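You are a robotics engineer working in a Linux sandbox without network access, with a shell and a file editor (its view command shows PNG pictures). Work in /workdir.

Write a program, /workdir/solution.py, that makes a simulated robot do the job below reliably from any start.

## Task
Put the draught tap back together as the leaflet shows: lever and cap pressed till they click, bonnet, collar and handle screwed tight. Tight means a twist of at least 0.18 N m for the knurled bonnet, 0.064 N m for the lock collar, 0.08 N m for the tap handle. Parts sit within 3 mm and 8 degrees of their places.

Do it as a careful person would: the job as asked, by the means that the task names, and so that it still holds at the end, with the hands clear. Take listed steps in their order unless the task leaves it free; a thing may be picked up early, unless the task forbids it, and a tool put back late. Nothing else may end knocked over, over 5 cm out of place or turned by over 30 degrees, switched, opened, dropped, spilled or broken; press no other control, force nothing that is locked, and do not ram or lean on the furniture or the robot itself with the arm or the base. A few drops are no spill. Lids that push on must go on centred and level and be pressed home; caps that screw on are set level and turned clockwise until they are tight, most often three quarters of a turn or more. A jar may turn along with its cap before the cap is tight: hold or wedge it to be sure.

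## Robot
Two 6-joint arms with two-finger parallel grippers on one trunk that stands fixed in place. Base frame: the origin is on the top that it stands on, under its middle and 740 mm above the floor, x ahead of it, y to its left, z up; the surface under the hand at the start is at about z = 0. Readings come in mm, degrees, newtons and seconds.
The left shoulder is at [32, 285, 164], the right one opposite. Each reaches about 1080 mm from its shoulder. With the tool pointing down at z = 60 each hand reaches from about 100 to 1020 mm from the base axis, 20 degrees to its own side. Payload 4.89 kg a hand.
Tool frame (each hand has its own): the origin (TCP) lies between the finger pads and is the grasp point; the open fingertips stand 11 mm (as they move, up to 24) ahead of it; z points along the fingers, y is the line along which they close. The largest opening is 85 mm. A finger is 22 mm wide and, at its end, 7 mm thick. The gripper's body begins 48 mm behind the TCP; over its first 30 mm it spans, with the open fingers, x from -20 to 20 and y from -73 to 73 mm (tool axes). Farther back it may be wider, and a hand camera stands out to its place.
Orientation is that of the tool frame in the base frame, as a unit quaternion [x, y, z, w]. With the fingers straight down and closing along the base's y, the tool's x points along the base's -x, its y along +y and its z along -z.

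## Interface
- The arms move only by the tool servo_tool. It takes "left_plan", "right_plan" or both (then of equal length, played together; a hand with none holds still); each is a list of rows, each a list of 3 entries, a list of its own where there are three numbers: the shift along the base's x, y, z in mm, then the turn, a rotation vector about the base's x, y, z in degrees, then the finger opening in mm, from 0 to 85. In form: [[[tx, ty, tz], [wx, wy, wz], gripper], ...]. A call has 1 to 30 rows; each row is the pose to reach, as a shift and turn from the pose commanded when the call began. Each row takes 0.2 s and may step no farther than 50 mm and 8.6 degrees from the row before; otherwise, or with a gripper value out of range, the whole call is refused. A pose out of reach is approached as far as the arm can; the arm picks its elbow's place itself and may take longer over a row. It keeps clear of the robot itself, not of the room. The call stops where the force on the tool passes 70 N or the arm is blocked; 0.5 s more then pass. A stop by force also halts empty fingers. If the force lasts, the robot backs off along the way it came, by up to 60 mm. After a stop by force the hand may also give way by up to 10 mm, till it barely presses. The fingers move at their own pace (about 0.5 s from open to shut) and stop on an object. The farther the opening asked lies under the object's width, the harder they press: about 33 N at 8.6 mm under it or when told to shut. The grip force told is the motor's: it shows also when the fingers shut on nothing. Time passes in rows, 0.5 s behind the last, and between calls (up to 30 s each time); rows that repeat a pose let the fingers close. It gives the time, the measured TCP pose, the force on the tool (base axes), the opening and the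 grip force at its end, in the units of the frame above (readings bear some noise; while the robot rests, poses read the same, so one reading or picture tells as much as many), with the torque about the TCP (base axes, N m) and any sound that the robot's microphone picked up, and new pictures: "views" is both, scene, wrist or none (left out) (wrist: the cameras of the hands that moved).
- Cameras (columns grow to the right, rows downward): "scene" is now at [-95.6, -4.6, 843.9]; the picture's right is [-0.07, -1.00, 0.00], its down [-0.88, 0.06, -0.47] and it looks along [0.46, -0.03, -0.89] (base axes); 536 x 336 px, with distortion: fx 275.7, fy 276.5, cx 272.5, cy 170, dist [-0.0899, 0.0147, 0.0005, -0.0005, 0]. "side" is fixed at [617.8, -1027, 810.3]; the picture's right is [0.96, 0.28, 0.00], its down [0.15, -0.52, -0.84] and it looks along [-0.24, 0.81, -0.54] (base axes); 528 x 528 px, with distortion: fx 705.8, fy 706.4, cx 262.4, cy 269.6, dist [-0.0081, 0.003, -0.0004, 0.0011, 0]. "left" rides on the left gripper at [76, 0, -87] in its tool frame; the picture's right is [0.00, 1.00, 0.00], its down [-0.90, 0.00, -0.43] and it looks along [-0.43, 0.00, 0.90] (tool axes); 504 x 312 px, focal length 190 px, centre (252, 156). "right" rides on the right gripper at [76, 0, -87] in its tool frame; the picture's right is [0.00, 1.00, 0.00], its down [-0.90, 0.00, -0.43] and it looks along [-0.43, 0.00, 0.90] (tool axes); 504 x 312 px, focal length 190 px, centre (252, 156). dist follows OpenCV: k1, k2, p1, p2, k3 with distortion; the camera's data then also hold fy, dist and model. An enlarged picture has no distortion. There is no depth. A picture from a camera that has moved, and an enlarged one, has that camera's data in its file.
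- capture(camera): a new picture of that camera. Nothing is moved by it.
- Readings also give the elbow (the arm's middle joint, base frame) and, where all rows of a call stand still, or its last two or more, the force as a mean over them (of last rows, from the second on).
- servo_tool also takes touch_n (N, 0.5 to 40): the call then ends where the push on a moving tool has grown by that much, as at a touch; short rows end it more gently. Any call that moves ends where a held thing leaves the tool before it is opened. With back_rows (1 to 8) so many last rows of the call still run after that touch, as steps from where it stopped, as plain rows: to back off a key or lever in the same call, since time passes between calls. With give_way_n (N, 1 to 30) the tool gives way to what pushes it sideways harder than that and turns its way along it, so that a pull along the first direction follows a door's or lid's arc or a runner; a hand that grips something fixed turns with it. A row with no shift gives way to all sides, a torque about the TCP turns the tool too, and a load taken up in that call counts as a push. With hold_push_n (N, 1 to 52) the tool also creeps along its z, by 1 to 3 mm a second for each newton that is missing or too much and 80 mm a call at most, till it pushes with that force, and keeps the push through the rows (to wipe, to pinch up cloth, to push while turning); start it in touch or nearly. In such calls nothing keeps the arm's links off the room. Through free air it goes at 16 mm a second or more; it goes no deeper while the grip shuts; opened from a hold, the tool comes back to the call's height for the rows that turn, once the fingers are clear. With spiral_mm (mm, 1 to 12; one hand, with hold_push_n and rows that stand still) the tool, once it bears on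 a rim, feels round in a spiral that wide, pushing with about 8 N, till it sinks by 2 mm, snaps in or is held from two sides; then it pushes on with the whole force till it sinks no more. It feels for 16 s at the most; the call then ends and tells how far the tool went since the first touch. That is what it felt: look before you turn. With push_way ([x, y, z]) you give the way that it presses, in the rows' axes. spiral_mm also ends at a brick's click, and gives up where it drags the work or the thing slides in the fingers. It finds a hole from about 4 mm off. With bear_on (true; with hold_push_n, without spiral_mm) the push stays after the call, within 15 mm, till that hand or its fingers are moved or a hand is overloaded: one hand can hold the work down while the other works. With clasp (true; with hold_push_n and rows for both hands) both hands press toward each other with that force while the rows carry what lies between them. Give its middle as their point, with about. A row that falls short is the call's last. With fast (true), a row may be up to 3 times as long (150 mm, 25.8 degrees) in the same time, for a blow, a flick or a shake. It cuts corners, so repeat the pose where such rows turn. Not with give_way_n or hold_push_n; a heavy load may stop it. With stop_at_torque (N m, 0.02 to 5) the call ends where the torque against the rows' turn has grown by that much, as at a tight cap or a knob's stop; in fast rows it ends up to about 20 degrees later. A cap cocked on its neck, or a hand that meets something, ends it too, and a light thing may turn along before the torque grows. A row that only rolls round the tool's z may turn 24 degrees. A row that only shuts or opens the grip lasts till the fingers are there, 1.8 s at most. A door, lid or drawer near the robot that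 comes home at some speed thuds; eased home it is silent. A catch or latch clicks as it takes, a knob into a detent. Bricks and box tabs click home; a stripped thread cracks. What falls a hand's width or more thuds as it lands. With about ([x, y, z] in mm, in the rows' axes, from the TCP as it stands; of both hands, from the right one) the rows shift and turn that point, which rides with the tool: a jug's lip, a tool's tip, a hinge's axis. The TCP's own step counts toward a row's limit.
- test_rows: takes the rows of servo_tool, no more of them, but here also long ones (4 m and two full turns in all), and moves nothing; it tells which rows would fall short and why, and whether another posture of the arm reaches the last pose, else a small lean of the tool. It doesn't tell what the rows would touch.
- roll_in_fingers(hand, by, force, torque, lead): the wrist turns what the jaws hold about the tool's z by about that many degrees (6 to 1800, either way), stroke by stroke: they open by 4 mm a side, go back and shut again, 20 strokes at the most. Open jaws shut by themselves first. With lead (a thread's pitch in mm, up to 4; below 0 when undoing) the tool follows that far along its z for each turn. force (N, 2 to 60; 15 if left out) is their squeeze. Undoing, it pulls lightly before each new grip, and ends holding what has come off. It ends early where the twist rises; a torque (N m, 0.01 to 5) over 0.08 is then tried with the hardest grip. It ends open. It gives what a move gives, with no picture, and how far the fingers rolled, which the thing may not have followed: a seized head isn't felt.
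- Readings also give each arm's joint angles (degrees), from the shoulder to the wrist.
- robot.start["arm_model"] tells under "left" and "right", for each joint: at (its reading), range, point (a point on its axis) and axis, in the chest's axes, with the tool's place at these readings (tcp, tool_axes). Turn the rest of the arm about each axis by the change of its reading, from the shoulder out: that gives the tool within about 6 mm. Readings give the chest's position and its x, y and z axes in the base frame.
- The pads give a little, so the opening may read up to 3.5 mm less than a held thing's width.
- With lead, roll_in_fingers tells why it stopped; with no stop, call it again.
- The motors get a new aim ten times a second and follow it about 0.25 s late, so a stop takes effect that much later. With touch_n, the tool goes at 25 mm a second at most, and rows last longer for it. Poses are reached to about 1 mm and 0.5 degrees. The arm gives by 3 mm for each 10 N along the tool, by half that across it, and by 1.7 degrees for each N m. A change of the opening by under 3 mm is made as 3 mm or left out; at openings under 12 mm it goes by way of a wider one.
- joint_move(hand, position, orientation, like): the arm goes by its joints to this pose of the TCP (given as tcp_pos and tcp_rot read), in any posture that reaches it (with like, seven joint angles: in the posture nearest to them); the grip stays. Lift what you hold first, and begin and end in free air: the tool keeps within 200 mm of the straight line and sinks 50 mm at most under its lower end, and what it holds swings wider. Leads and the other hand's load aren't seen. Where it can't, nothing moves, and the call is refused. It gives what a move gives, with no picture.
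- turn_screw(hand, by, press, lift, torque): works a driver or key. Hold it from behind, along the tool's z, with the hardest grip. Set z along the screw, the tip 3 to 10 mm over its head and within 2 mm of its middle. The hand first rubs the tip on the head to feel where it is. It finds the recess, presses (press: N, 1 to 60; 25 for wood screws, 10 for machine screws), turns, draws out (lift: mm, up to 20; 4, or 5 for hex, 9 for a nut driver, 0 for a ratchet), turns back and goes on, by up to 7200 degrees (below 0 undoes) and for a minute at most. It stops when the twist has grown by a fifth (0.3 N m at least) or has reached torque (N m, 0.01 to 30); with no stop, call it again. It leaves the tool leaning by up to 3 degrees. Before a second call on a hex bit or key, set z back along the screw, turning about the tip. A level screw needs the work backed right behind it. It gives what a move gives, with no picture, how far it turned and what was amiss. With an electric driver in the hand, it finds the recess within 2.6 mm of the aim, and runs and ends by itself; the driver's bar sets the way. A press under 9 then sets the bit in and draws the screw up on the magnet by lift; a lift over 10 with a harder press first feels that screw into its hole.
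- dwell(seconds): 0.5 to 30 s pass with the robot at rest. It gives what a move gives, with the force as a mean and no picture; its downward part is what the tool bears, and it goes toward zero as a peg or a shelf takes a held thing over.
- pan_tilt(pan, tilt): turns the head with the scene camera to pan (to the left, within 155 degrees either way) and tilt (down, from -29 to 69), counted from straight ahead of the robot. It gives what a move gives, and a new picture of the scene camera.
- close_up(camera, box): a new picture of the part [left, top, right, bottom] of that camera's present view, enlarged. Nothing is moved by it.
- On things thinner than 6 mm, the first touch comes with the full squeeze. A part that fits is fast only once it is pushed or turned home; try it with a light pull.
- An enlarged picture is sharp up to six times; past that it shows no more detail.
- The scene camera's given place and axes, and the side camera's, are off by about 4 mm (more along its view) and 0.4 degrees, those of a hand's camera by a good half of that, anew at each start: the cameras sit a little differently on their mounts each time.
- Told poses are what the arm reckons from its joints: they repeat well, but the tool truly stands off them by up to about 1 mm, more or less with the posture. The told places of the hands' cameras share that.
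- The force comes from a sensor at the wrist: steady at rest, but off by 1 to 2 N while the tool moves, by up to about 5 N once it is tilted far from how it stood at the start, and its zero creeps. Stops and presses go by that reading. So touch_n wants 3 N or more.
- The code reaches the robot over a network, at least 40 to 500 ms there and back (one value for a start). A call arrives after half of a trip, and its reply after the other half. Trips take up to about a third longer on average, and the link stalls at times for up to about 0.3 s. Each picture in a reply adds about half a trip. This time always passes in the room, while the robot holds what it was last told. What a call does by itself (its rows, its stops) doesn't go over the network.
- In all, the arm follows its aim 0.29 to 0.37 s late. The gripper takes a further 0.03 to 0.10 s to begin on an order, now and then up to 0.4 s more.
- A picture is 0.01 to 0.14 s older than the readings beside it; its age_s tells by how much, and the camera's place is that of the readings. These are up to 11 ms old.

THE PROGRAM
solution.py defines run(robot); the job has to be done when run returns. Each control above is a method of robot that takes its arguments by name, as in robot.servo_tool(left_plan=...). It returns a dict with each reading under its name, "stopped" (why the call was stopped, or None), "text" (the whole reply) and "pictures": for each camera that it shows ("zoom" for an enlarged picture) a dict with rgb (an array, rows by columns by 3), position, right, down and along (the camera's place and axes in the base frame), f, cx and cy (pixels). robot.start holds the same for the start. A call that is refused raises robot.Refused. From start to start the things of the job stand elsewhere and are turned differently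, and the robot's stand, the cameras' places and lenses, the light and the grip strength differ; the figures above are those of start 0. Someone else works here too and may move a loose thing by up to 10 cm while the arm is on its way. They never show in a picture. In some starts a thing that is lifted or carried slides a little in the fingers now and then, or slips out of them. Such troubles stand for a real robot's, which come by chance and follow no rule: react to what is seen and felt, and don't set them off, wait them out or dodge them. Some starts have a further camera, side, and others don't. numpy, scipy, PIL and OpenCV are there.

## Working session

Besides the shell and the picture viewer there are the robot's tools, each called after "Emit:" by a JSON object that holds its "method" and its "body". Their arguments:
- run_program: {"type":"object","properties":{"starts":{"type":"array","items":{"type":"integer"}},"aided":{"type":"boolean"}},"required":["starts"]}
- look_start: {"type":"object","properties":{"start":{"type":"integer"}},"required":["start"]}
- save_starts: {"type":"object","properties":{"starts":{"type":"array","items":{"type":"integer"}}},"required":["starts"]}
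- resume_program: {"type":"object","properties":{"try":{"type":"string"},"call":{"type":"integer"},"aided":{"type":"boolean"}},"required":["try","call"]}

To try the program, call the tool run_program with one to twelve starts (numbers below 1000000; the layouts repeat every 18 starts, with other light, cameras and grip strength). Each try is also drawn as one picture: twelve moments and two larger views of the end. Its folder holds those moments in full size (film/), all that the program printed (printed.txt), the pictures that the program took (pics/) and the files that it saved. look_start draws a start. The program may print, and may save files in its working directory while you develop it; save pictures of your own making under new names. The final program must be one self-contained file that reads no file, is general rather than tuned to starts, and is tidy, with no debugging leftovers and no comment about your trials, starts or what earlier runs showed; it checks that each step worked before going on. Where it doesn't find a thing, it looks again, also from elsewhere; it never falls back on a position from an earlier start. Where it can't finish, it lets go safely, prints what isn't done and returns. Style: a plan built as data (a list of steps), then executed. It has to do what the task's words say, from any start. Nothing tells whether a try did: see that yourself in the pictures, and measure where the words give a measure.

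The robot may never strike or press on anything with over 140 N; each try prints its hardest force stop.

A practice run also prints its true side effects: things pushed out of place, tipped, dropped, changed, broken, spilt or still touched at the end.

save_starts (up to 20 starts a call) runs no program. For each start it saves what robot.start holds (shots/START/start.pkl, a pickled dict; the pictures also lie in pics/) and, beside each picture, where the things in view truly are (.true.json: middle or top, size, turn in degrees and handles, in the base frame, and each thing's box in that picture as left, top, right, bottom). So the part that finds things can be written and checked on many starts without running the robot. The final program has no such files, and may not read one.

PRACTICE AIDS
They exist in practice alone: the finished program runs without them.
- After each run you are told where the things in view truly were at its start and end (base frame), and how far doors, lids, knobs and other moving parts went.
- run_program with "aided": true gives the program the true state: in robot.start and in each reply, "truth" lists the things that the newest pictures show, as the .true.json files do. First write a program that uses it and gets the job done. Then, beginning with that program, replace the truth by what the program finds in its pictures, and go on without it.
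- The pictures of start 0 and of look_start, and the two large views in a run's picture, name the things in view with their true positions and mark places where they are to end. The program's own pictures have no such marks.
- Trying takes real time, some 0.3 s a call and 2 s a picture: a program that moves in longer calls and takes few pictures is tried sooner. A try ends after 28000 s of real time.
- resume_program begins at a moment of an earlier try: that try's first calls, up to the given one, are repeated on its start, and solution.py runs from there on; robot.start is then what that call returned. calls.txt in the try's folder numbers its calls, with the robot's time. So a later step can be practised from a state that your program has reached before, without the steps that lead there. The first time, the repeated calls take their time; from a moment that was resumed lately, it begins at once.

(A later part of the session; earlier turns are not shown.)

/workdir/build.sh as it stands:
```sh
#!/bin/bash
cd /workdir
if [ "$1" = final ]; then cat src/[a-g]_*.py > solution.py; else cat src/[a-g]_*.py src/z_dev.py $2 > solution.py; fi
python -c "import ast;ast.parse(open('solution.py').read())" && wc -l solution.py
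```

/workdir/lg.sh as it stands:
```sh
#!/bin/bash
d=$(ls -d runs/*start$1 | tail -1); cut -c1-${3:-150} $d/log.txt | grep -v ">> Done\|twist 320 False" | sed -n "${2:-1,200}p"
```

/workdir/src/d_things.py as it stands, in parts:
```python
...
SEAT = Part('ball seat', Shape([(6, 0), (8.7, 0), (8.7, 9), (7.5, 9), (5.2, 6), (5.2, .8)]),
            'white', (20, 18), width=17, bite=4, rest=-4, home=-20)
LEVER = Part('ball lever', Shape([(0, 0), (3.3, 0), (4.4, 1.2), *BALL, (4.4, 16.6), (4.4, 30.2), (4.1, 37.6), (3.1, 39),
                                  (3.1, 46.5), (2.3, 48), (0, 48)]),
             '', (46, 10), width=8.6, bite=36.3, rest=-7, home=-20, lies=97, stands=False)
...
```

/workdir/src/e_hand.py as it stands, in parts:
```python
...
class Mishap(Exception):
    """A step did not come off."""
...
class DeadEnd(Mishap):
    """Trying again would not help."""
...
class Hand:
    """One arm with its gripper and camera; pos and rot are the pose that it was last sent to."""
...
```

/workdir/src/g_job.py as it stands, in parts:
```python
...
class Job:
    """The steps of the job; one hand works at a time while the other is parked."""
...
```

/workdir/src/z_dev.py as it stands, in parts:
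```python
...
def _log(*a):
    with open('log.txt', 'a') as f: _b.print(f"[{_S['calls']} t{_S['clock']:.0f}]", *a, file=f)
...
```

Emit:
{"method": "run_program", "body": {"starts": [229,238,239,240,241,242,243,244,245,246,247,248]}}

```text
start 229: the program ran to its end; ended at 730 s after 362 calls; force stops 0; side effects: none; picture: runs/061_start229/film.png
truly, at the start (base frame, mm): ball seat middle [274.0, 151.0, 5.0], turned -59.0 degrees; bearing cup middle [256.0, -269.0, 5.0], turned -82.0 degrees; ball lever middle [151.0, -98.0, 6.0], turned -92.0 degrees; knurled bonnet middle [404.0, -3.0, 9.0], turned -70.0 degrees; lock collar middle [397.0, 198.0, 5.0], turned -31.0 degrees; tap handle middle [376.0, -262.0, 58.0], turned -77.0 degrees; handle cap middle [321.0, 84.0, 10.0], turned 0.0 degrees; tap leaflet middle [566.0, 80.0, 133.0], turned -98.0 degrees; drying board middle [368.0, -228.0, 14.0], turned -77.0 degrees
truly, at the end (base frame, mm): ball seat middle [275.0, -30.0, 104.0], turned -65.0 degrees; bearing cup middle [275.0, -30.0, 119.0], turned -119.0 degrees; ball lever middle [275.0, -30.0, 122.0], turned 112.0 degrees; knurled bonnet middle [275.0, -30.0, 118.0], turned 54.0 degrees; lock collar middle [275.0, -30.0, 134.0], turned -48.0 degrees; tap handle middle [275.0, -30.0, 186.0], turned -20.0 degrees; handle cap middle [275.0, -30.0, 236.0], turned -3.0 degrees; drying board middle [368.0, -228.0, 14.0], turned -77.0 degrees
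Done: move the hands clear.

start 238: the program ran to its end; ended at 633 s after 355 calls; force stops 0; side effects: none; picture: runs/061_start238/film.png
truly, at the start (base frame, mm): ball seat middle [409.0, -15.0, 5.0], turned 137.0 degrees; bearing cup middle [451.0, -60.0, 5.0], turned 111.0 degrees; ball lever middle [419.0, 155.0, 6.0], turned 123.0 degrees; knurled bonnet middle [131.0, 135.0, 9.0], turned 56.0 degrees; lock collar middle [318.0, 186.0, 5.0], turned 80.0 degrees; tap handle middle [409.0, -197.0, 58.0], turned -100.0 degrees; handle cap middle [223.0, 62.0, 10.0], turned -129.0 degrees; tap leaflet middle [609.0, 48.0, 133.0], turned -80.0 degrees; drying board middle [415.0, -163.0, 14.0], turned -100.0 degrees
truly, at the end (base frame, mm): ball seat middle [325.0, 20.0, 104.0], turned 135.0 degrees; bearing cup middle [325.0, 20.0, 119.0], turned 86.0 degrees; ball lever middle [325.0, 20.0, 122.0], turned 11.0 degrees; knurled bonnet middle [325.0, 20.0, 118.0], turned 167.0 degrees; lock collar middle [325.0, 20.0, 134.0], turned 73.0 degrees; tap handle middle [325.0, 20.0, 186.0], turned -44.0 degrees; handle cap middle [325.0, 20.0, 236.0], turned -125.0 degrees
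bearing cup: the bearing cup is no longer as it was seen; looking again
Done: move the hands clear.

start 239: the program ran to its end; ended at 361 s after 250 calls; force stops 0; side effects: tap bearing on the floor; picture: runs/061_start239/film.png
truly, at the start (base frame, mm): ball seat middle [342.0, -112.0, 5.0], turned 93.0 degrees; bearing cup middle [297.0, -204.0, 5.0], turned -170.0 degrees; ball lever middle [245.0, -306.0, 6.0], turned -94.0 degrees; knurled bonnet middle [422.0, 303.0, 9.0], turned 134.0 degrees; lock collar middle [339.0, 351.0, 5.0], turned 175.0 degrees; tap handle middle [438.0, -173.0, 58.0], turned -86.0 degrees; handle cap middle [181.0, -59.0, 10.0], turned -97.0 degrees; tap leaflet middle [593.0, -17.0, 133.0], turned -89.0 degrees; drying board middle [436.0, -138.0, 14.0], turned -86.0 degrees
truly, at the end (base frame, mm): ball seat middle [325.0, 20.0, 104.0], turned 93.0 degrees; bearing cup middle [-720.0, -1519.0, -735.0], turned 174.0 degrees; ball lever middle [325.0, 20.0, 123.0], turned 178.0 degrees; knurled bonnet middle [422.0, 303.0, 9.0], turned 134.0 degrees; lock collar middle [339.0, 351.0, 5.0], turned 175.0 degrees; tap handle middle [438.0, -173.0, 58.0], turned -86.0 degrees; handle cap middle [181.0, -59.0, 10.0], turned -97.0 degrees
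bearing cup: it slipped out of the fingers; looking for it
Stopped: the bearing cup cannot be found within reach. Not done: put on the bearing cup; screw on the bonnet;

start 240: the program ran to its end; ended at 764 s after 371 calls; force stops 0; side effects: none; picture: runs/061_start240/film.png
truly, at the start (base frame, mm): ball seat middle [475.0, 141.0, 5.0], turned -137.0 degrees; bearing cup middle [432.0, 97.0, 5.0], turned 75.0 degrees; ball lever middle [222.0, 24.0, 6.0], turned -26.0 degrees; knurled bonnet middle [270.0, 174.0, 9.0], turned -126.0 degrees; lock collar middle [170.0, -47.0, 5.0], turned -147.0 degrees; tap handle middle [365.0, -119.0, 58.0], turned -101.0 degrees; handle cap middle [324.0, 188.0, 10.0], turned 174.0 degrees; tap leaflet middle [630.0, -22.0, 133.0], turned -83.0 degrees; drying board middle [371.0, -85.0, 14.0], turned -101.0 degrees
truly, at the end (base frame, mm): ball seat middle [325.0, 70.0, 103.0], turned -138.0 degrees; bearing cup middle [325.0, 70.0, 119.0], turned 36.0 degrees; ball lever middle [325.0, 70.0, 122.0], turned 82.0 degrees; knurled bonnet middle [325.0, 70.0, 118.0], turned 75.0 degrees; lock collar middle [325.0, 70.0, 134.0], turned -163.0 degrees; tap handle middle [325.0, 70.0, 186.0], turned -54.0 degrees; handle cap middle [325.0, 70.0, 236.0], turned 168.0 degrees
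Done: move the hands clear.

start 241: the program ran to its end; ended at 613 s after 339 calls; force stops 0; side effects: none; picture: runs/061_start241/film.png
truly, at the start (base frame, mm): ball seat middle [390.0, 223.0, 5.0], turned 80.0 degrees; bearing cup middle [435.0, -30.0, 5.0], turned 120.0 degrees; ball lever middle [175.0, -119.0, 6.0], turned -102.0 degrees; knurled bonnet middle [188.0, 50.0, 9.0], turned 158.0 degrees; lock collar middle [482.0, -15.0, 5.0], turned 84.0 degrees; tap handle middle [417.0, -209.0, 58.0], turned -87.0 degrees; handle cap middle [304.0, -186.0, 10.0], turned 33.0 degrees; tap leaflet middle [637.0, 20.0, 133.0], turned -98.0 degrees; drying board middle [415.0, -174.0, 14.0], turned -87.0 degrees
truly, at the end (base frame, mm): ball seat middle [325.0, 20.0, 104.0], turned 64.0 degrees; bearing cup middle [325.0, 20.0, 119.0], turned 95.0 degrees; ball lever middle [325.0, 20.0, 122.0], turned 110.0 degrees; knurled bonnet middle [325.0, 20.0, 118.0], turned -120.0 degrees; lock collar middle [325.0, 20.0, 134.0], turned 89.0 degrees; tap handle middle [325.0, 20.0, 186.0], turned 43.0 degrees; handle cap middle [325.0, 20.0, 236.0], turned 32.0 degrees
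Done: move the hands clear.

start 242: the program ran to its end; ended at 642 s after 360 calls; force stops 0; side effects: none; picture: runs/061_start242/film.png
truly, at the start (base frame, mm): ball seat middle [470.0, -96.0, 5.0], turned 111.0 degrees; bearing cup middle [480.0, -21.0, 5.0], turned 117.0 degrees; ball lever middle [197.0, -58.0, 6.0], turned -90.0 degrees; knurled bonnet middle [332.0, -120.0, 9.0], turned 11.0 degrees; lock collar middle [235.0, 28.0, 5.0], turned 13.0 degrees; tap handle middle [392.0, -276.0, 58.0], turned -123.0 degrees; handle cap middle [312.0, -256.0, 10.0], turned -100.0 degrees; tap leaflet middle [613.0, 58.0, 133.0], turned -90.0 degrees; drying board middle [411.0, -247.0, 14.0], turned -123.0 degrees
truly, at the end (base frame, mm): ball seat middle [325.0, -30.0, 104.0], turned 100.0 degrees; bearing cup middle [325.0, -30.0, 119.0], turned 81.0 degrees; ball lever middle [325.0, -30.0, 122.0], turned -33.0 degrees; knurled bonnet middle [325.0, -30.0, 118.0], turned -110.0 degrees; lock collar middle [325.0, -30.0, 134.0], turned -59.0 degrees; tap handle middle [325.0, -30.0, 186.0], turned 6.0 degrees; handle cap middle [325.0, -30.0, 236.0], turned -106.0 degrees; drying board middle [411.0, -247.0, 14.0], turned -123.0 degrees
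ball seat: the ball seat is no longer as it was seen; looking again
Done: move the hands clear.

start 243: the program ran to its end; ended at 678 s after 382 calls; force stops 0; side effects: none; picture: runs/061_start243/film.png
truly, at the start (base frame, mm): ball seat middle [310.0, -151.0, 5.0], turned -109.0 degrees; bearing cup middle [180.0, -105.0, 5.0], turned 61.0 degrees; ball lever middle [293.0, -61.0, 12.0], turned -142.0 degrees; knurled bonnet middle [435.0, 139.0, 9.0], turned -13.0 degrees; lock collar middle [435.0, 71.0, 5.0], turned -21.0 degrees; tap handle middle [464.0, -245.0, 58.0], turned -60.0 degrees; handle cap middle [189.0, 67.0, 10.0], turned -48.0 degrees; tap leaflet middle [617.0, 119.0, 133.0], turned -94.0 degrees; drying board middle [446.0, -215.0, 14.0], turned -60.0 degrees
truly, at the end (base frame, mm): ball seat middle [325.0, -30.0, 103.0], turned -110.0 degrees; bearing cup middle [325.0, -30.0, 119.0], turned 27.0 degrees; ball lever middle [325.0, -30.0, 122.0], turned 28.0 degrees; knurled bonnet middle [325.0, -30.0, 118.0], turned 139.0 degrees; lock collar middle [325.0, -30.0, 134.0], turned -89.0 degrees; tap handle middle [325.0, -30.0, 186.0], turned -6.0 degrees; handle cap middle [325.0, -30.0, 236.0], turned -48.0 degrees; drying board middle [446.0, -215.0, 14.0], turned -60.0 degrees
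Done: move the hands clear.

start 244: the program ran to its end; ended at 704 s after 397 calls; force stops 0; side effects: none; picture: runs/061_start244/film.png
truly, at the start (base frame, mm): ball seat middle [185.0, 97.0, 5.0], turned 29.0 degrees; bearing cup middle [236.0, 2.0, 5.0], turned 174.0 degrees; ball lever middle [357.0, 8.0, 6.0], turned -51.0 degrees; knurled bonnet middle [76.0, 230.0, 9.0], turned 130.0 degrees; lock collar middle [216.0, 315.0, 5.0], turned 55.0 degrees; tap handle middle [357.0, -122.0, 58.0], turned -85.0 degrees; handle cap middle [255.0, -214.0, 10.0], turned -61.0 degrees; tap leaflet middle [541.0, 234.0, 133.0], turned -106.0 degrees; drying board middle [354.0, -87.0, 14.0], turned -85.0 degrees
truly, at the end (base frame, mm): ball seat middle [275.0, 120.0, 103.0], turned 25.0 degrees; bearing cup middle [275.0, 120.0, 119.0], turned 146.0 degrees; ball lever middle [275.0, 120.0, 122.0], turned -133.0 degrees; knurled bonnet middle [275.0, 120.0, 118.0], turned -18.0 degrees; lock collar middle [275.0, 120.0, 134.0], turned 55.0 degrees; tap handle middle [275.0, 120.0, 186.0], turned -33.0 degrees; handle cap middle [275.0, 120.0, 236.0], turned -65.0 degrees; tap leaflet middle [541.0, 234.0, 133.0], turned -106.0 degrees
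Done: move the hands clear.

start 245: the program ran to its end; ended at 746 s after 424 calls; force stops 0; side effects: none; picture: runs/061_start245/film.png
truly, at the start (base frame, mm): ball seat middle [223.0, 290.0, 5.0], turned 17.0 degrees; bearing cup middle [311.0, -306.0, 5.0], turned 108.0 degrees; ball lever middle [366.0, 22.0, 6.0], turned 29.0 degrees; knurled bonnet middle [411.0, 155.0, 9.0], turned 113.0 degrees; lock collar middle [411.0, 100.0, 5.0], turned 171.0 degrees; tap handle middle [307.0, -167.0, 58.0], turned -96.0 degrees; handle cap middle [407.0, -45.0, 10.0], turned 101.0 degrees; tap leaflet middle [581.0, 112.0, 133.0], turned -85.0 degrees; drying board middle [310.0, -132.0, 14.0], turned -96.0 degrees
truly, at the end (base frame, mm): ball seat middle [275.0, 70.0, 103.0], turned 24.0 degrees; bearing cup middle [275.0, 70.0, 119.0], turned 108.0 degrees; ball lever middle [275.0, 70.0, 122.0], turned -114.0 degrees; knurled bonnet middle [275.0, 70.0, 118.0], turned -87.0 degrees; lock collar middle [275.0, 70.0, 134.0], turned 42.0 degrees; tap handle middle [275.0, 70.0, 186.0], turned -44.0 degrees; handle cap middle [275.0, 70.0, 236.0], turned 107.0 degrees; tap leaflet middle [581.0, 112.0, 133.0], turned -85.0 degrees
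lock collar: the lock collar is no longer as it was seen; looking again
Done: move the hands clear.

start 246: the program ran to its end; ended at 598 s after 329 calls; force stops 0; side effects: none; picture: runs/061_start246/film.png
truly, at the start (base frame, mm): ball seat middle [385.0, 137.0, 5.0], turned -149.0 degrees; bearing cup middle [440.0, -68.0, 5.0], turned -13.0 degrees; ball lever middle [253.0, -169.0, 6.0], turned -94.0 degrees; knurled bonnet middle [322.0, -53.0, 9.0], turned 100.0 degrees; lock collar middle [178.0, 0.0, 5.0], turned 144.0 degrees; tap handle middle [386.0, -229.0, 58.0], turned -91.0 degrees; handle cap middle [214.0, -109.0, 10.0], turned 21.0 degrees; tap leaflet middle [595.0, 12.0, 133.0], turned -86.0 degrees; drying board middle [386.0, -194.0, 14.0], turned -91.0 degrees
truly, at the end (base frame, mm): ball seat middle [325.0, 20.0, 103.0], turned -154.0 degrees; bearing cup middle [325.0, 19.0, 119.0], turned -24.0 degrees; ball lever middle [325.0, 20.0, 122.0], turned 34.0 degrees; knurled bonnet middle [325.0, 20.0, 118.0], turned 48.0 degrees; lock collar middle [325.0, 20.0, 134.0], turned 127.0 degrees; tap handle middle [325.0, 20.0, 186.0], turned 36.0 degrees; handle cap middle [325.0, 20.0, 236.0], turned 21.0 degrees; drying board middle [386.0, -194.0, 14.0], turned -91.0 degrees
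Done: move the hands clear.

start 247: the program ran to its end; ended at 634 s after 361 calls; force stops 0; side effects: none; picture: runs/061_start247/film.png
truly, at the start (base frame, mm): ball seat middle [274.0, 151.0, 5.0], turned -59.0 degrees; bearing cup middle [256.0, -269.0, 5.0], turned -82.0 degrees; ball lever middle [151.0, -98.0, 6.0], turned -92.0 degrees; knurled bonnet middle [404.0, -3.0, 9.0], turned -70.0 degrees; lock collar middle [397.0, 198.0, 5.0], turned -31.0 degrees; tap handle middle [376.0, -262.0, 58.0], turned -77.0 degrees; handle cap middle [321.0, 84.0, 10.0], turned 0.0 degrees; tap leaflet middle [566.0, 80.0, 133.0], turned -98.0 degrees; drying board middle [368.0, -228.0, 14.0], turned -77.0 degrees
truly, at the end (base frame, mm): ball seat middle [275.0, -30.0, 104.0], turned -64.0 degrees; bearing cup middle [275.0, -30.0, 119.0], turned -84.0 degrees; ball lever middle [275.0, -30.0, 122.0], turned 112.0 degrees; knurled bonnet middle [275.0, -30.0, 118.0], turned 57.0 degrees; lock collar middle [275.0, -30.0, 134.0], turned -48.0 degrees; tap handle middle [275.0, -30.0, 186.0], turned -22.0 degrees; handle cap middle [275.0, -30.0, 236.0], turned -4.0 degrees; drying board middle [368.0, -228.0, 14.0], turned -77.0 degrees
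bearing cup: the bearing cup is no longer as it was seen; looking again
Done: move the hands clear.

start 248: the program ran to its end; ended at 653 s after 343 calls; force stops 0; side effects: none; picture: runs/061_start248/film.png
truly, at the start (base frame, mm): ball seat middle [439.0, 30.0, 5.0], turned 138.0 degrees; bearing cup middle [354.0, -133.0, 5.0], turned 27.0 degrees; ball lever middle [344.0, -251.0, 16.0], turned -58.0 degrees; knurled bonnet middle [237.0, 2.0, 9.0], turned -139.0 degrees; lock collar middle [445.0, 91.0, 5.0], turned -139.0 degrees; tap handle middle [317.0, -282.0, 58.0], turned -100.0 degrees; handle cap middle [309.0, -133.0, 10.0], turned -163.0 degrees; tap leaflet middle [585.0, -9.0, 133.0], turned -92.0 degrees; drying board middle [323.0, -247.0, 14.0], turned -100.0 degrees
truly, at the end (base frame, mm): ball seat middle [325.0, -30.0, 103.0], turned 135.0 degrees; bearing cup middle [326.0, -30.0, 119.0], turned -2.0 degrees; ball lever middle [325.0, -30.0, 122.0], turned 151.0 degrees; knurled bonnet middle [325.0, -30.0, 118.0], turned -149.0 degrees; lock collar middle [325.0, -30.0, 134.0], turned -147.0 degrees; tap handle middle [325.0, -30.0, 186.0], turned -48.0 degrees; handle cap middle [325.0, -30.0, 236.0], turned -169.0 degrees; drying board middle [323.0, -247.0, 14.0], turned -100.0 degrees
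Done: move the hands clear.
```

```bash
cd /workdir && ./lg.sh 239 1,60 220
```

```text
[9 t6] survey {'leaflet': (array([500.5, -19.5]), np.int64(2)), 'tap': (array([322.5,  20.5]), np.int64(0)), 'board': (array([ 436.5, -135.5]), np.int64(95))} 6
[31 t48] neck left [325.01  19.78 119.1 ] mount [-1.35 -0.81  0.01  0.12 -0.04 -0.29]
[55 t81] neck right [325.13  19.9  118.4 ] mount [-1.08  1.02  0.34  0.08 -0.13  0.04]
[58 t84] pick_out ball seat [ 341.96 -111.47   -0.9 ] 28 mid [ 341.88 -112.48    6.18] slant 0.4 yaw 1 score 0.69
[60 t87]    grip cost 17 room 20.2
[61 t87] pin_down mid [ 341.66 -112.55    4.2 ] slant 0.0 yaw 17 score 0.62
[65 t93] took right yaw 180 lean 0 [-0.45  0.   28.2 ] F [ 0.5  0.3 -0.4] Tz 0.00 w 17.3 gf 39.3
[68 t96] in_fingers shift [-0.   -0.    0.07] lean 0.0 score 0.52
[69 t99]   push 4 False h -1.67  F [0.  1.3 0.8] Tz 0.02 w 17.3 gf 39.8
[70 t101]   push 3.5 True h -4.17  F [-0.2  0.8  0.2] Tz 0.02 w 17.3 gf 40.1
[70 t101] set on -4.17 (rest -4.0) off [-0.17  0.07] F [-0.2  0.8  0.2] Tz 0.02 w 17.3 gf 40.1
[75 t105] on_tap seat -20 None
[78 t108] pick_out ball lever [ 439.13 -136.1     9.1 ] 62 None
[81 t113] scan [435.13  19.9    0.  ] 5
[84 t116] pick_out ball lever [348.63  19.9    7.1 ] 62 None
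[92 t127] survey {'leaflet': (array([503.13, -20.1 ]), np.int64(2)), 'tap': (array([325.13,  19.9 ]), np.int64(0)), 'board': (array([ 439.13, -136.1 ]), np.int64(95))} 5
[95 t132] scan [170. 290.   0.] 6
[100 t140] scan [ 170. -290.    0.] 7
[103 t143] pick_out ball lever [ 241.51 -304.63   -0.9 ] 28 mid [ 245.18 -306.26    4.43] slant 96.6 yaw -27 score 0.37
[103 t143] pick_out bonnet [ 245.18 -306.26   -1.63] 8 None
[103 t143] pick_out cap [ 245.18 -306.26   -1.63] 8 None
[105 t151]    grip cost 61 room 25.8
[106 t151] pin_down mid [ 245.52 -306.79    4.48] slant 97.0 yaw -27 score 0.42
[110 t158] took right yaw -27 lean -45 [17.03 -0.   48.1 ] F [2.2 0.4 1.2] Tz 0.20 w 8.5 gf 39.7
[113 t162] in_fingers shift [1.01 0.   1.02] lean 0.0 score 0.43
[114 t166]   push 4 False h -4.88  F [-1.5 -0.8 -2.7] Tz 0.10 w 8.5 gf 40.1
[115 t170]   push 3.5 True h -15.84  F [-1.7 -0.6 -2. ] Tz 0.12 w 8.5 gf 39.5
[115 t170] set on -15.84 (rest -7.0) off [0.03 0.68] F [-1.7 -0.6 -2. ] Tz 0.12 w 8.5 gf 39.5
[116 t172]    ! servo_tool heard: snap
[116 t172]   push 25 False h -20.51 heard: snap F [-1.6 -1.4 12.1] Tz 0.11 w 8.5 gf 39.7
[122 t178] on_tap -0.34 true None score 0.40 off [ 0.02 -0.27] slant 0.4
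[125 t184] pick_out bearing cup [ 296.22 -204.46   -0.9 ] 28 mid [ 296.69 -203.83    5.1 ] slant 0.2 yaw 72 score 0.63
[127 t187]    grip cost 17 room 44.2
[128 t187] pin_down mid [ 296.52 -203.93    4.2 ] slant 0.0 yaw 39 score 0.62
[132 t193] took right yaw -120 lean -0 [-0.04  0.   28.1 ] F [ 0.6  0.5 -0.4] Tz -0.02 w 17.3 gf 39.8
[134 t196]    ! servo_tool heard: thud | stopped in row 12 (right hand): the held thing left the tool; the commanded pose is now the measured one | stopped in row 12 (right hand): the held thing left the tool; the comman
[134 t196] >> bearing cup: it slipped out of the fingers; looking for it
[136 t198]    ! servo_tool heard: thud
[140 t202] on_tap None true None score 0.28 off [ 0.   -0.01] slant 0.0
[143 t206] pick_out bearing cup [325.2  20.7   7.1] 28 None
[146 t210] scan [325.2  20.7   0. ] 5
[149 t214] pick_out bearing cup [ 439.13 -136.1     9.1 ] 62 None
[152 t218] scan [435.13  19.9    0.  ] 5
[155 t221] pick_out bearing cup [348.63  19.9    7.1 ] 62 None
[163 t230] survey {'leaflet': (array([503.13, -20.1 ]), np.int64(2)), 'tap': (array([325.13,  19.9 ]), np.int64(0)), 'board': (array([ 439.13, -136.1 ]), np.int64(95))} 5
[166 t234] scan [170. 290.   0.] 5
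[171 t242] scan [ 170. -290.    0.] 5
[174 t246] scan [120.   0.   0.] 5
[180 t256] scan [ 20. 150.   0.] 6
[187 t269] scan [  20. -150.    0.] 7
[193 t279] scan [400. 280.   0.] 7
[198 t284] scan [ 400. -280.    0.] 7
[201 t288] scan [280.   0.   0.] 7
[206 t295] scan [260. 460.   0.] 7
[211 t302] scan [ 260. -460.    0.] 7
[216 t308] scan [580. 440.   0.] 7
[221 t313] scan [ 580. -440.    0.] 7
[228 t317] survey {'leaflet': (array([503.13, -20.1 ]), np.int64(2)), 'tap': (array([325.13,  19.9 ]), np.int64(0)), 'board': (array([ 439.13, -136.1 ]), np.int64(95))} 7
[231 t323] pick_out bearing cup [181.17 -59.05  -0.9 ] 28 None
[237 t336] pick_out bearing cup [332.5  346.94  -0.9 ] 28 None
```

View /workdir/runs/061_start239/film.png

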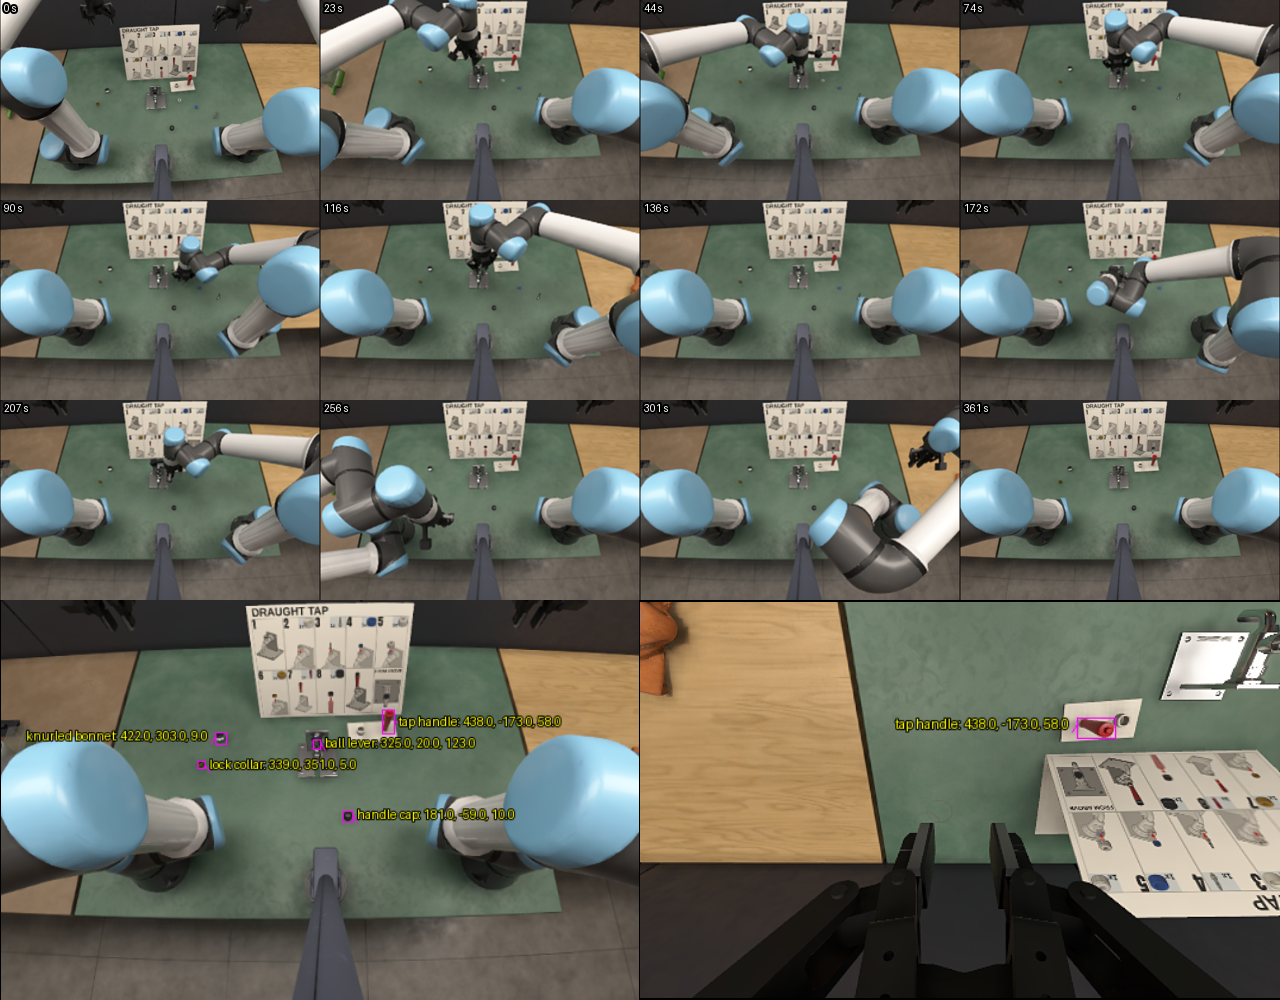

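```bash
cd /workdir && grep -h "on_tap" runs/061_*/log.txt | grep -v seat | sed 's/.*on_tap //' | awk '{print $5, $1}' | sort -n | head -12; echo; grep -h "takes a twist" runs/061_*/log.txt | sed 's/.*>> //' | sort | uniq -c; echo; grep -H "   ! " runs/061_*/log.txt | grep -v "snap\|click" | cut -c1-220 | head -20; echo; grep -h "^.*real" runs/061_*/log.txt; grep -h "grip cost" runs/061_*/log.txt | awk '{print $NF}' | sort -n | head -8
```

```text
0.28 None
0.30 -0.04
0.32 -0.55
0.33 0.23
0.36 -1.14
0.37 -0.79
0.40 -0.34
0.42 -0.54
0.43 -0.24
0.43 1.45
0.45 -0.54
0.45 -1.38

      1 bonnet: it takes a twist of 0.22 N m
      1 bonnet: it takes a twist of 0.23 N m
      1 bonnet: it takes a twist of 0.24 N m
      2 bonnet: it takes a twist of 0.25 N m
      1 bonnet: it takes a twist of 0.29 N m
      1 bonnet: it takes a twist of 0.30 N m
      1 bonnet: it takes a twist of 0.33 N m
      2 bonnet: it takes a twist of 0.34 N m
      1 bonnet: it takes a twist of 0.35 N m
      2 handle: it takes a twist of 0.22 N m
      1 handle: it takes a twist of 0.25 N m
      1 handle: it takes a twist of 0.29 N m
      1 handle: it takes a twist of 0.31 N m
      1 handle: it takes a twist of 0.32 N m
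      1 handle: it takes a twist of 0.36 N m
      1 handle: it takes a twist of 0.37 N m
      1 handle: it takes a twist of 0.40 N m
      1 handle: it takes a twist of 0.42 N m
      1 handle: it takes a twist of 0.43 N m
      2 lock collar: it takes a twist of 0.12 N m
      1 lock collar: it takes a twist of 0.13 N m
      1 lock collar: it takes a twist of 0.15 N m
      2 lock collar: it takes a twist of 0.16 N m
      1 lock collar: it takes a twist of 0.17 N m
      2 lock collar: it takes a twist of 0.19 N m
      2 lock collar: it takes a twist of 0.20 N m

runs/061_start229/log.txt:[294 t583]    ! servo_tool stopped in row 3 (right hand): it sank and bears again, or is held from two sides; the commanded pose is now the measured one
runs/061_start229/log.txt:[353 t716]    ! servo_tool stopped in row 3 (left hand): it sank and bears again, or is held from two sides; the commanded pose is now the measured one
runs/061_start239/log.txt:[134 t196]    ! servo_tool heard: thud | stopped in row 12 (right hand): the held thing left the tool; the commanded pose is now the measured one | stopped in row 12 (right hand): the held thing
runs/061_start239/log.txt:[136 t198]    ! servo_tool heard: thud
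runs/061_start241/log.txt:[75 t125]    ! servo_tool stopped in row 3 (left hand): it sank and bears again, or is held from two sides; the commanded pose is now the measured one
runs/061_start243/log.txt:[78 t120]    ! test_rows left hand would fall short: row 10, 11, 12 (row 10: the arm would meet the robot's body; short by 19.0 mm and 5.0 degrees; another posture of the arm reaches the last po

[362 t730] real 671 s, cpu 39 s
[355 t633] real 592 s, cpu 41 s
[250 t361] real 355 s, cpu 45 s
[371 t764] real 729 s, cpu 41 s
[339 t613] real 615 s, cpu 38 s
[360 t642] real 670 s, cpu 37 s
[382 t678] real 648 s, cpu 45 s
[397 t704] real 675 s, cpu 45 s
[424 t746] real 719 s, cpu 48 s
[329 t598] real 588 s, cpu 38 s
[361 t634] real 610 s, cpu 43 s
[343 t652] real 662 s, cpu 39 s
0.7
2.1
2.3
3.2
3.5
3.5
4.7
5.1
```

```bash
cd /workdir && cat > x_bump.py <<'EOF'


# dev test: a held-up move while putting a part down, and giving up with a part in the hand
_set_on = Job.set_on
_go = Hand.go
_B = {'fail': 0, 'first': True}
def _set(s, part):
    if part is SEAT and _B['first']:
        _B.update(first=False, fail=1)
        raise Mishap('test setback')
    if part is LEVER:
        _B['fail'] = 1
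        raise DeadEnd('test dead end')
    return _set_on(s, part)
def _g(h, poses, stride=45, **how):
    if _B['fail'] and h.part and len(poses) > 2:
        _B['fail'] = 0
        _go(h, poses[:-1], stride, **how)
        _log('fake stop; goal', poses[-1][0])
        return True
    return _go(h, poses, stride, **how)
Job.set_on, Hand.go = _set, _g
EOF
./build.sh dev x_bump.py
```

```text
1598 solution.py
```

Emit:
{"method": "run_program", "body": {"starts": [241], "aided": true}}

```text
start 241: the program ran to its end; ended at 258 s after 151 calls; force stops 0; side effects: none; picture: runs/062_start241/film.png
truly, at the start (base frame, mm): ball seat middle [390.0, 223.0, 5.0], turned 80.0 degrees; bearing cup middle [435.0, -30.0, 5.0], turned 120.0 degrees; ball lever middle [175.0, -119.0, 6.0], turned -102.0 degrees; knurled bonnet middle [188.0, 50.0, 9.0], turned 158.0 degrees; lock collar middle [482.0, -15.0, 5.0], turned 84.0 degrees; tap handle middle [417.0, -209.0, 58.0], turned -87.0 degrees; handle cap middle [304.0, -186.0, 10.0], turned 33.0 degrees; tap leaflet middle [637.0, 20.0, 133.0], turned -98.0 degrees; drying board middle [415.0, -174.0, 14.0], turned -87.0 degrees
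truly, at the end (base frame, mm): ball seat middle [325.0, 20.0, 104.0], turned 50.0 degrees; bearing cup middle [435.0, -30.0, 5.0], turned 120.0 degrees; ball lever middle [500.0, -319.0, 6.0], turned -28.0 degrees; knurled bonnet middle [188.0, 50.0, 9.0], turned 158.0 degrees; lock collar middle [482.0, -15.0, 5.0], turned 84.0 degrees; tap handle middle [417.0, -209.0, 58.0], turned -87.0 degrees; handle cap middle [304.0, -186.0, 10.0], turned 33.0 degrees
ball seat: test setback; trying again
ball seat: the left arm was held up on its way; trying again
ball lever: it slipped out of the fingers; looking for it
Stopped: test dead end. Not done: press in the ball lever; put on the bearing cup; screw on the bonnet; screw
```

```bash
cd /workdir && ./lg.sh 241 4,60 170
```

```text
[62 t101] pick_out ball seat [387.68 224.38  -0.3 ] 28 mid [390.13 223.45   6.36] slant 0.1 yaw -28 score 0.74
[64 t104]    grip cost 17 room 44.3
[65 t104] pin_down mid [390.31 223.65   4.49] slant 0.0 yaw -44 score 0.68
[69 t111] took left yaw 120 lean 0 [ 0.06  0.   28.11] F [ 0.5 -0.3 -0.5] Tz 0.00 w 17.1 gf 41.7
[71 t114] >> ball seat: test setback; trying again
[73 t117] fake stop; goal [339.95 200.09  43.11]
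[73 t117] >> ball seat: the left arm was held up on its way; trying again
[78 t126] put down [460.1 320.1  58.7]
[81 t129] pick_out ball seat [460.13 319.94  -0.3 ] 28 mid [460.67 320.32   6.  ] slant 0.6 yaw -1 score 0.73
[83 t132]    grip cost 17 room 44.3
[84 t132] pin_down mid [460.77 320.54   4.39] slant 0.0 yaw -24 score 0.69
[88 t138] took left yaw 135 lean -0 [ 0.54  0.   27.91] F [ 0.3 -0.2 -0.7] Tz 0.00 w 17.1 gf 41.6
[91 t142] in_fingers shift [-0.    0.   -0.65] lean 0.0 score 0.45
[91 t142]    true-est [0.22 0.2  0.24] tilt 0
[92 t146]   push 4 False h -1.26  F [ 0.3 -0.2  0.5] Tz 0.01 w 17.1 gf 42.1
[93 t148]   push 3.5 True h -2.96  F [-0.2  0.   0.4] Tz 0.02 w 17.1 gf 42.2
[93 t148] set on -2.96 (rest -4.0) off [-0.05 -0.03] F [-0.2  0.   0.4] Tz 0.02 w 17.1 gf 42.2
[98 t152] on_tap seat -20 (array([325.,  20., 104.]), 0, 50.0)
[104 t164] pick_out ball lever [ 179.25 -120.02   -0.3 ] 28 mid [ 175.13 -118.32    5.16] slant 97.1 yaw -168 score 0.42
[104 t164] pick_out bonnet [ 175.13 -118.32   -0.81] 8 None
[104 t164] pick_out cap [ 175.13 -118.32   -0.81] 8 None
[106 t172]    grip cost 1009 room 40.9
[107 t172] pin_down mid [ 175.23 -118.68    5.86] slant 97.0 yaw -168 score 0.46
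[111 t180] took right yaw 12 lean 97 [-30.35   0.    16.39] F [-0.2 -0.3 -0.8] Tz -0.01 w 8.4 gf 41.8
[113 t183]    ! servo_tool stopped in row 10 (right hand): the held thing left the tool; the commanded pose is now the measured one | stopped in row 10 (right hand): the 
[113 t183] >> ball lever: it slipped out of the fingers; looking for it
[117 t190] pick_out ball lever [ 158.9 -102.3   -0.3] 28 mid [ 162.29 -111.37    5.74] slant 97.1 yaw -116 score 0.45
[119 t195]    grip cost 1009 room 40.9
[120 t195] pin_down mid [ 162.55 -111.52    5.25] slant 97.0 yaw -116 score 0.42
[124 t202] took right yaw -116 lean -97 [29.73  0.   16.13] F [-0.4  0.2 -1.2] Tz 0.01 w 8.4 gf 41.9
[129 t213] put down [185.7 -82.6  54.5]
[132 t216] pick_out ball lever [180.57 -79.57  -0.3 ] 28 mid [182.28 -75.48   5.19] slant 97.2 yaw -35 score 0.44
[134 t222]    grip cost 61 room 15.6
[135 t222] pin_down mid [183.03 -76.22   5.08] slant 97.0 yaw -35 score 0.50
[139 t229] took right yaw -35 lean -45 [17.17  0.   47.97] F [ 0.2 -0.1 -0.2] Tz 0.00 w 8.4 gf 41.8
[141 t234] >> Stopped: test dead end. Not done: press in the ball lever; put on the bearing cup; screw on the bonnet; screw on the lock collar; screw on the handle; press
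[143 t238] fake stop; goal [201.23 -92.26  40.  ]
[148 t250] put down [ 487.7 -341.2   54. ]
[151 t258] real 173 s, cpu 27 s
```

```bash
cd /workdir && ./build.sh final && awk 'length>120' solution.py | wc -l && grep -n "imwrite\|open(\|_log\|truth\|pickle" solution.py; python -m pyflakes solution.py 2>&1 | head; cp solution.py keep/final_v2.py; cp -r src keep/src_v2; md5sum solution.py
```

```text
1482 solution.py
0
python3.13: No module named pyflakes
08771c35e3f696aca21dd568fa6a114e  solution.py
```

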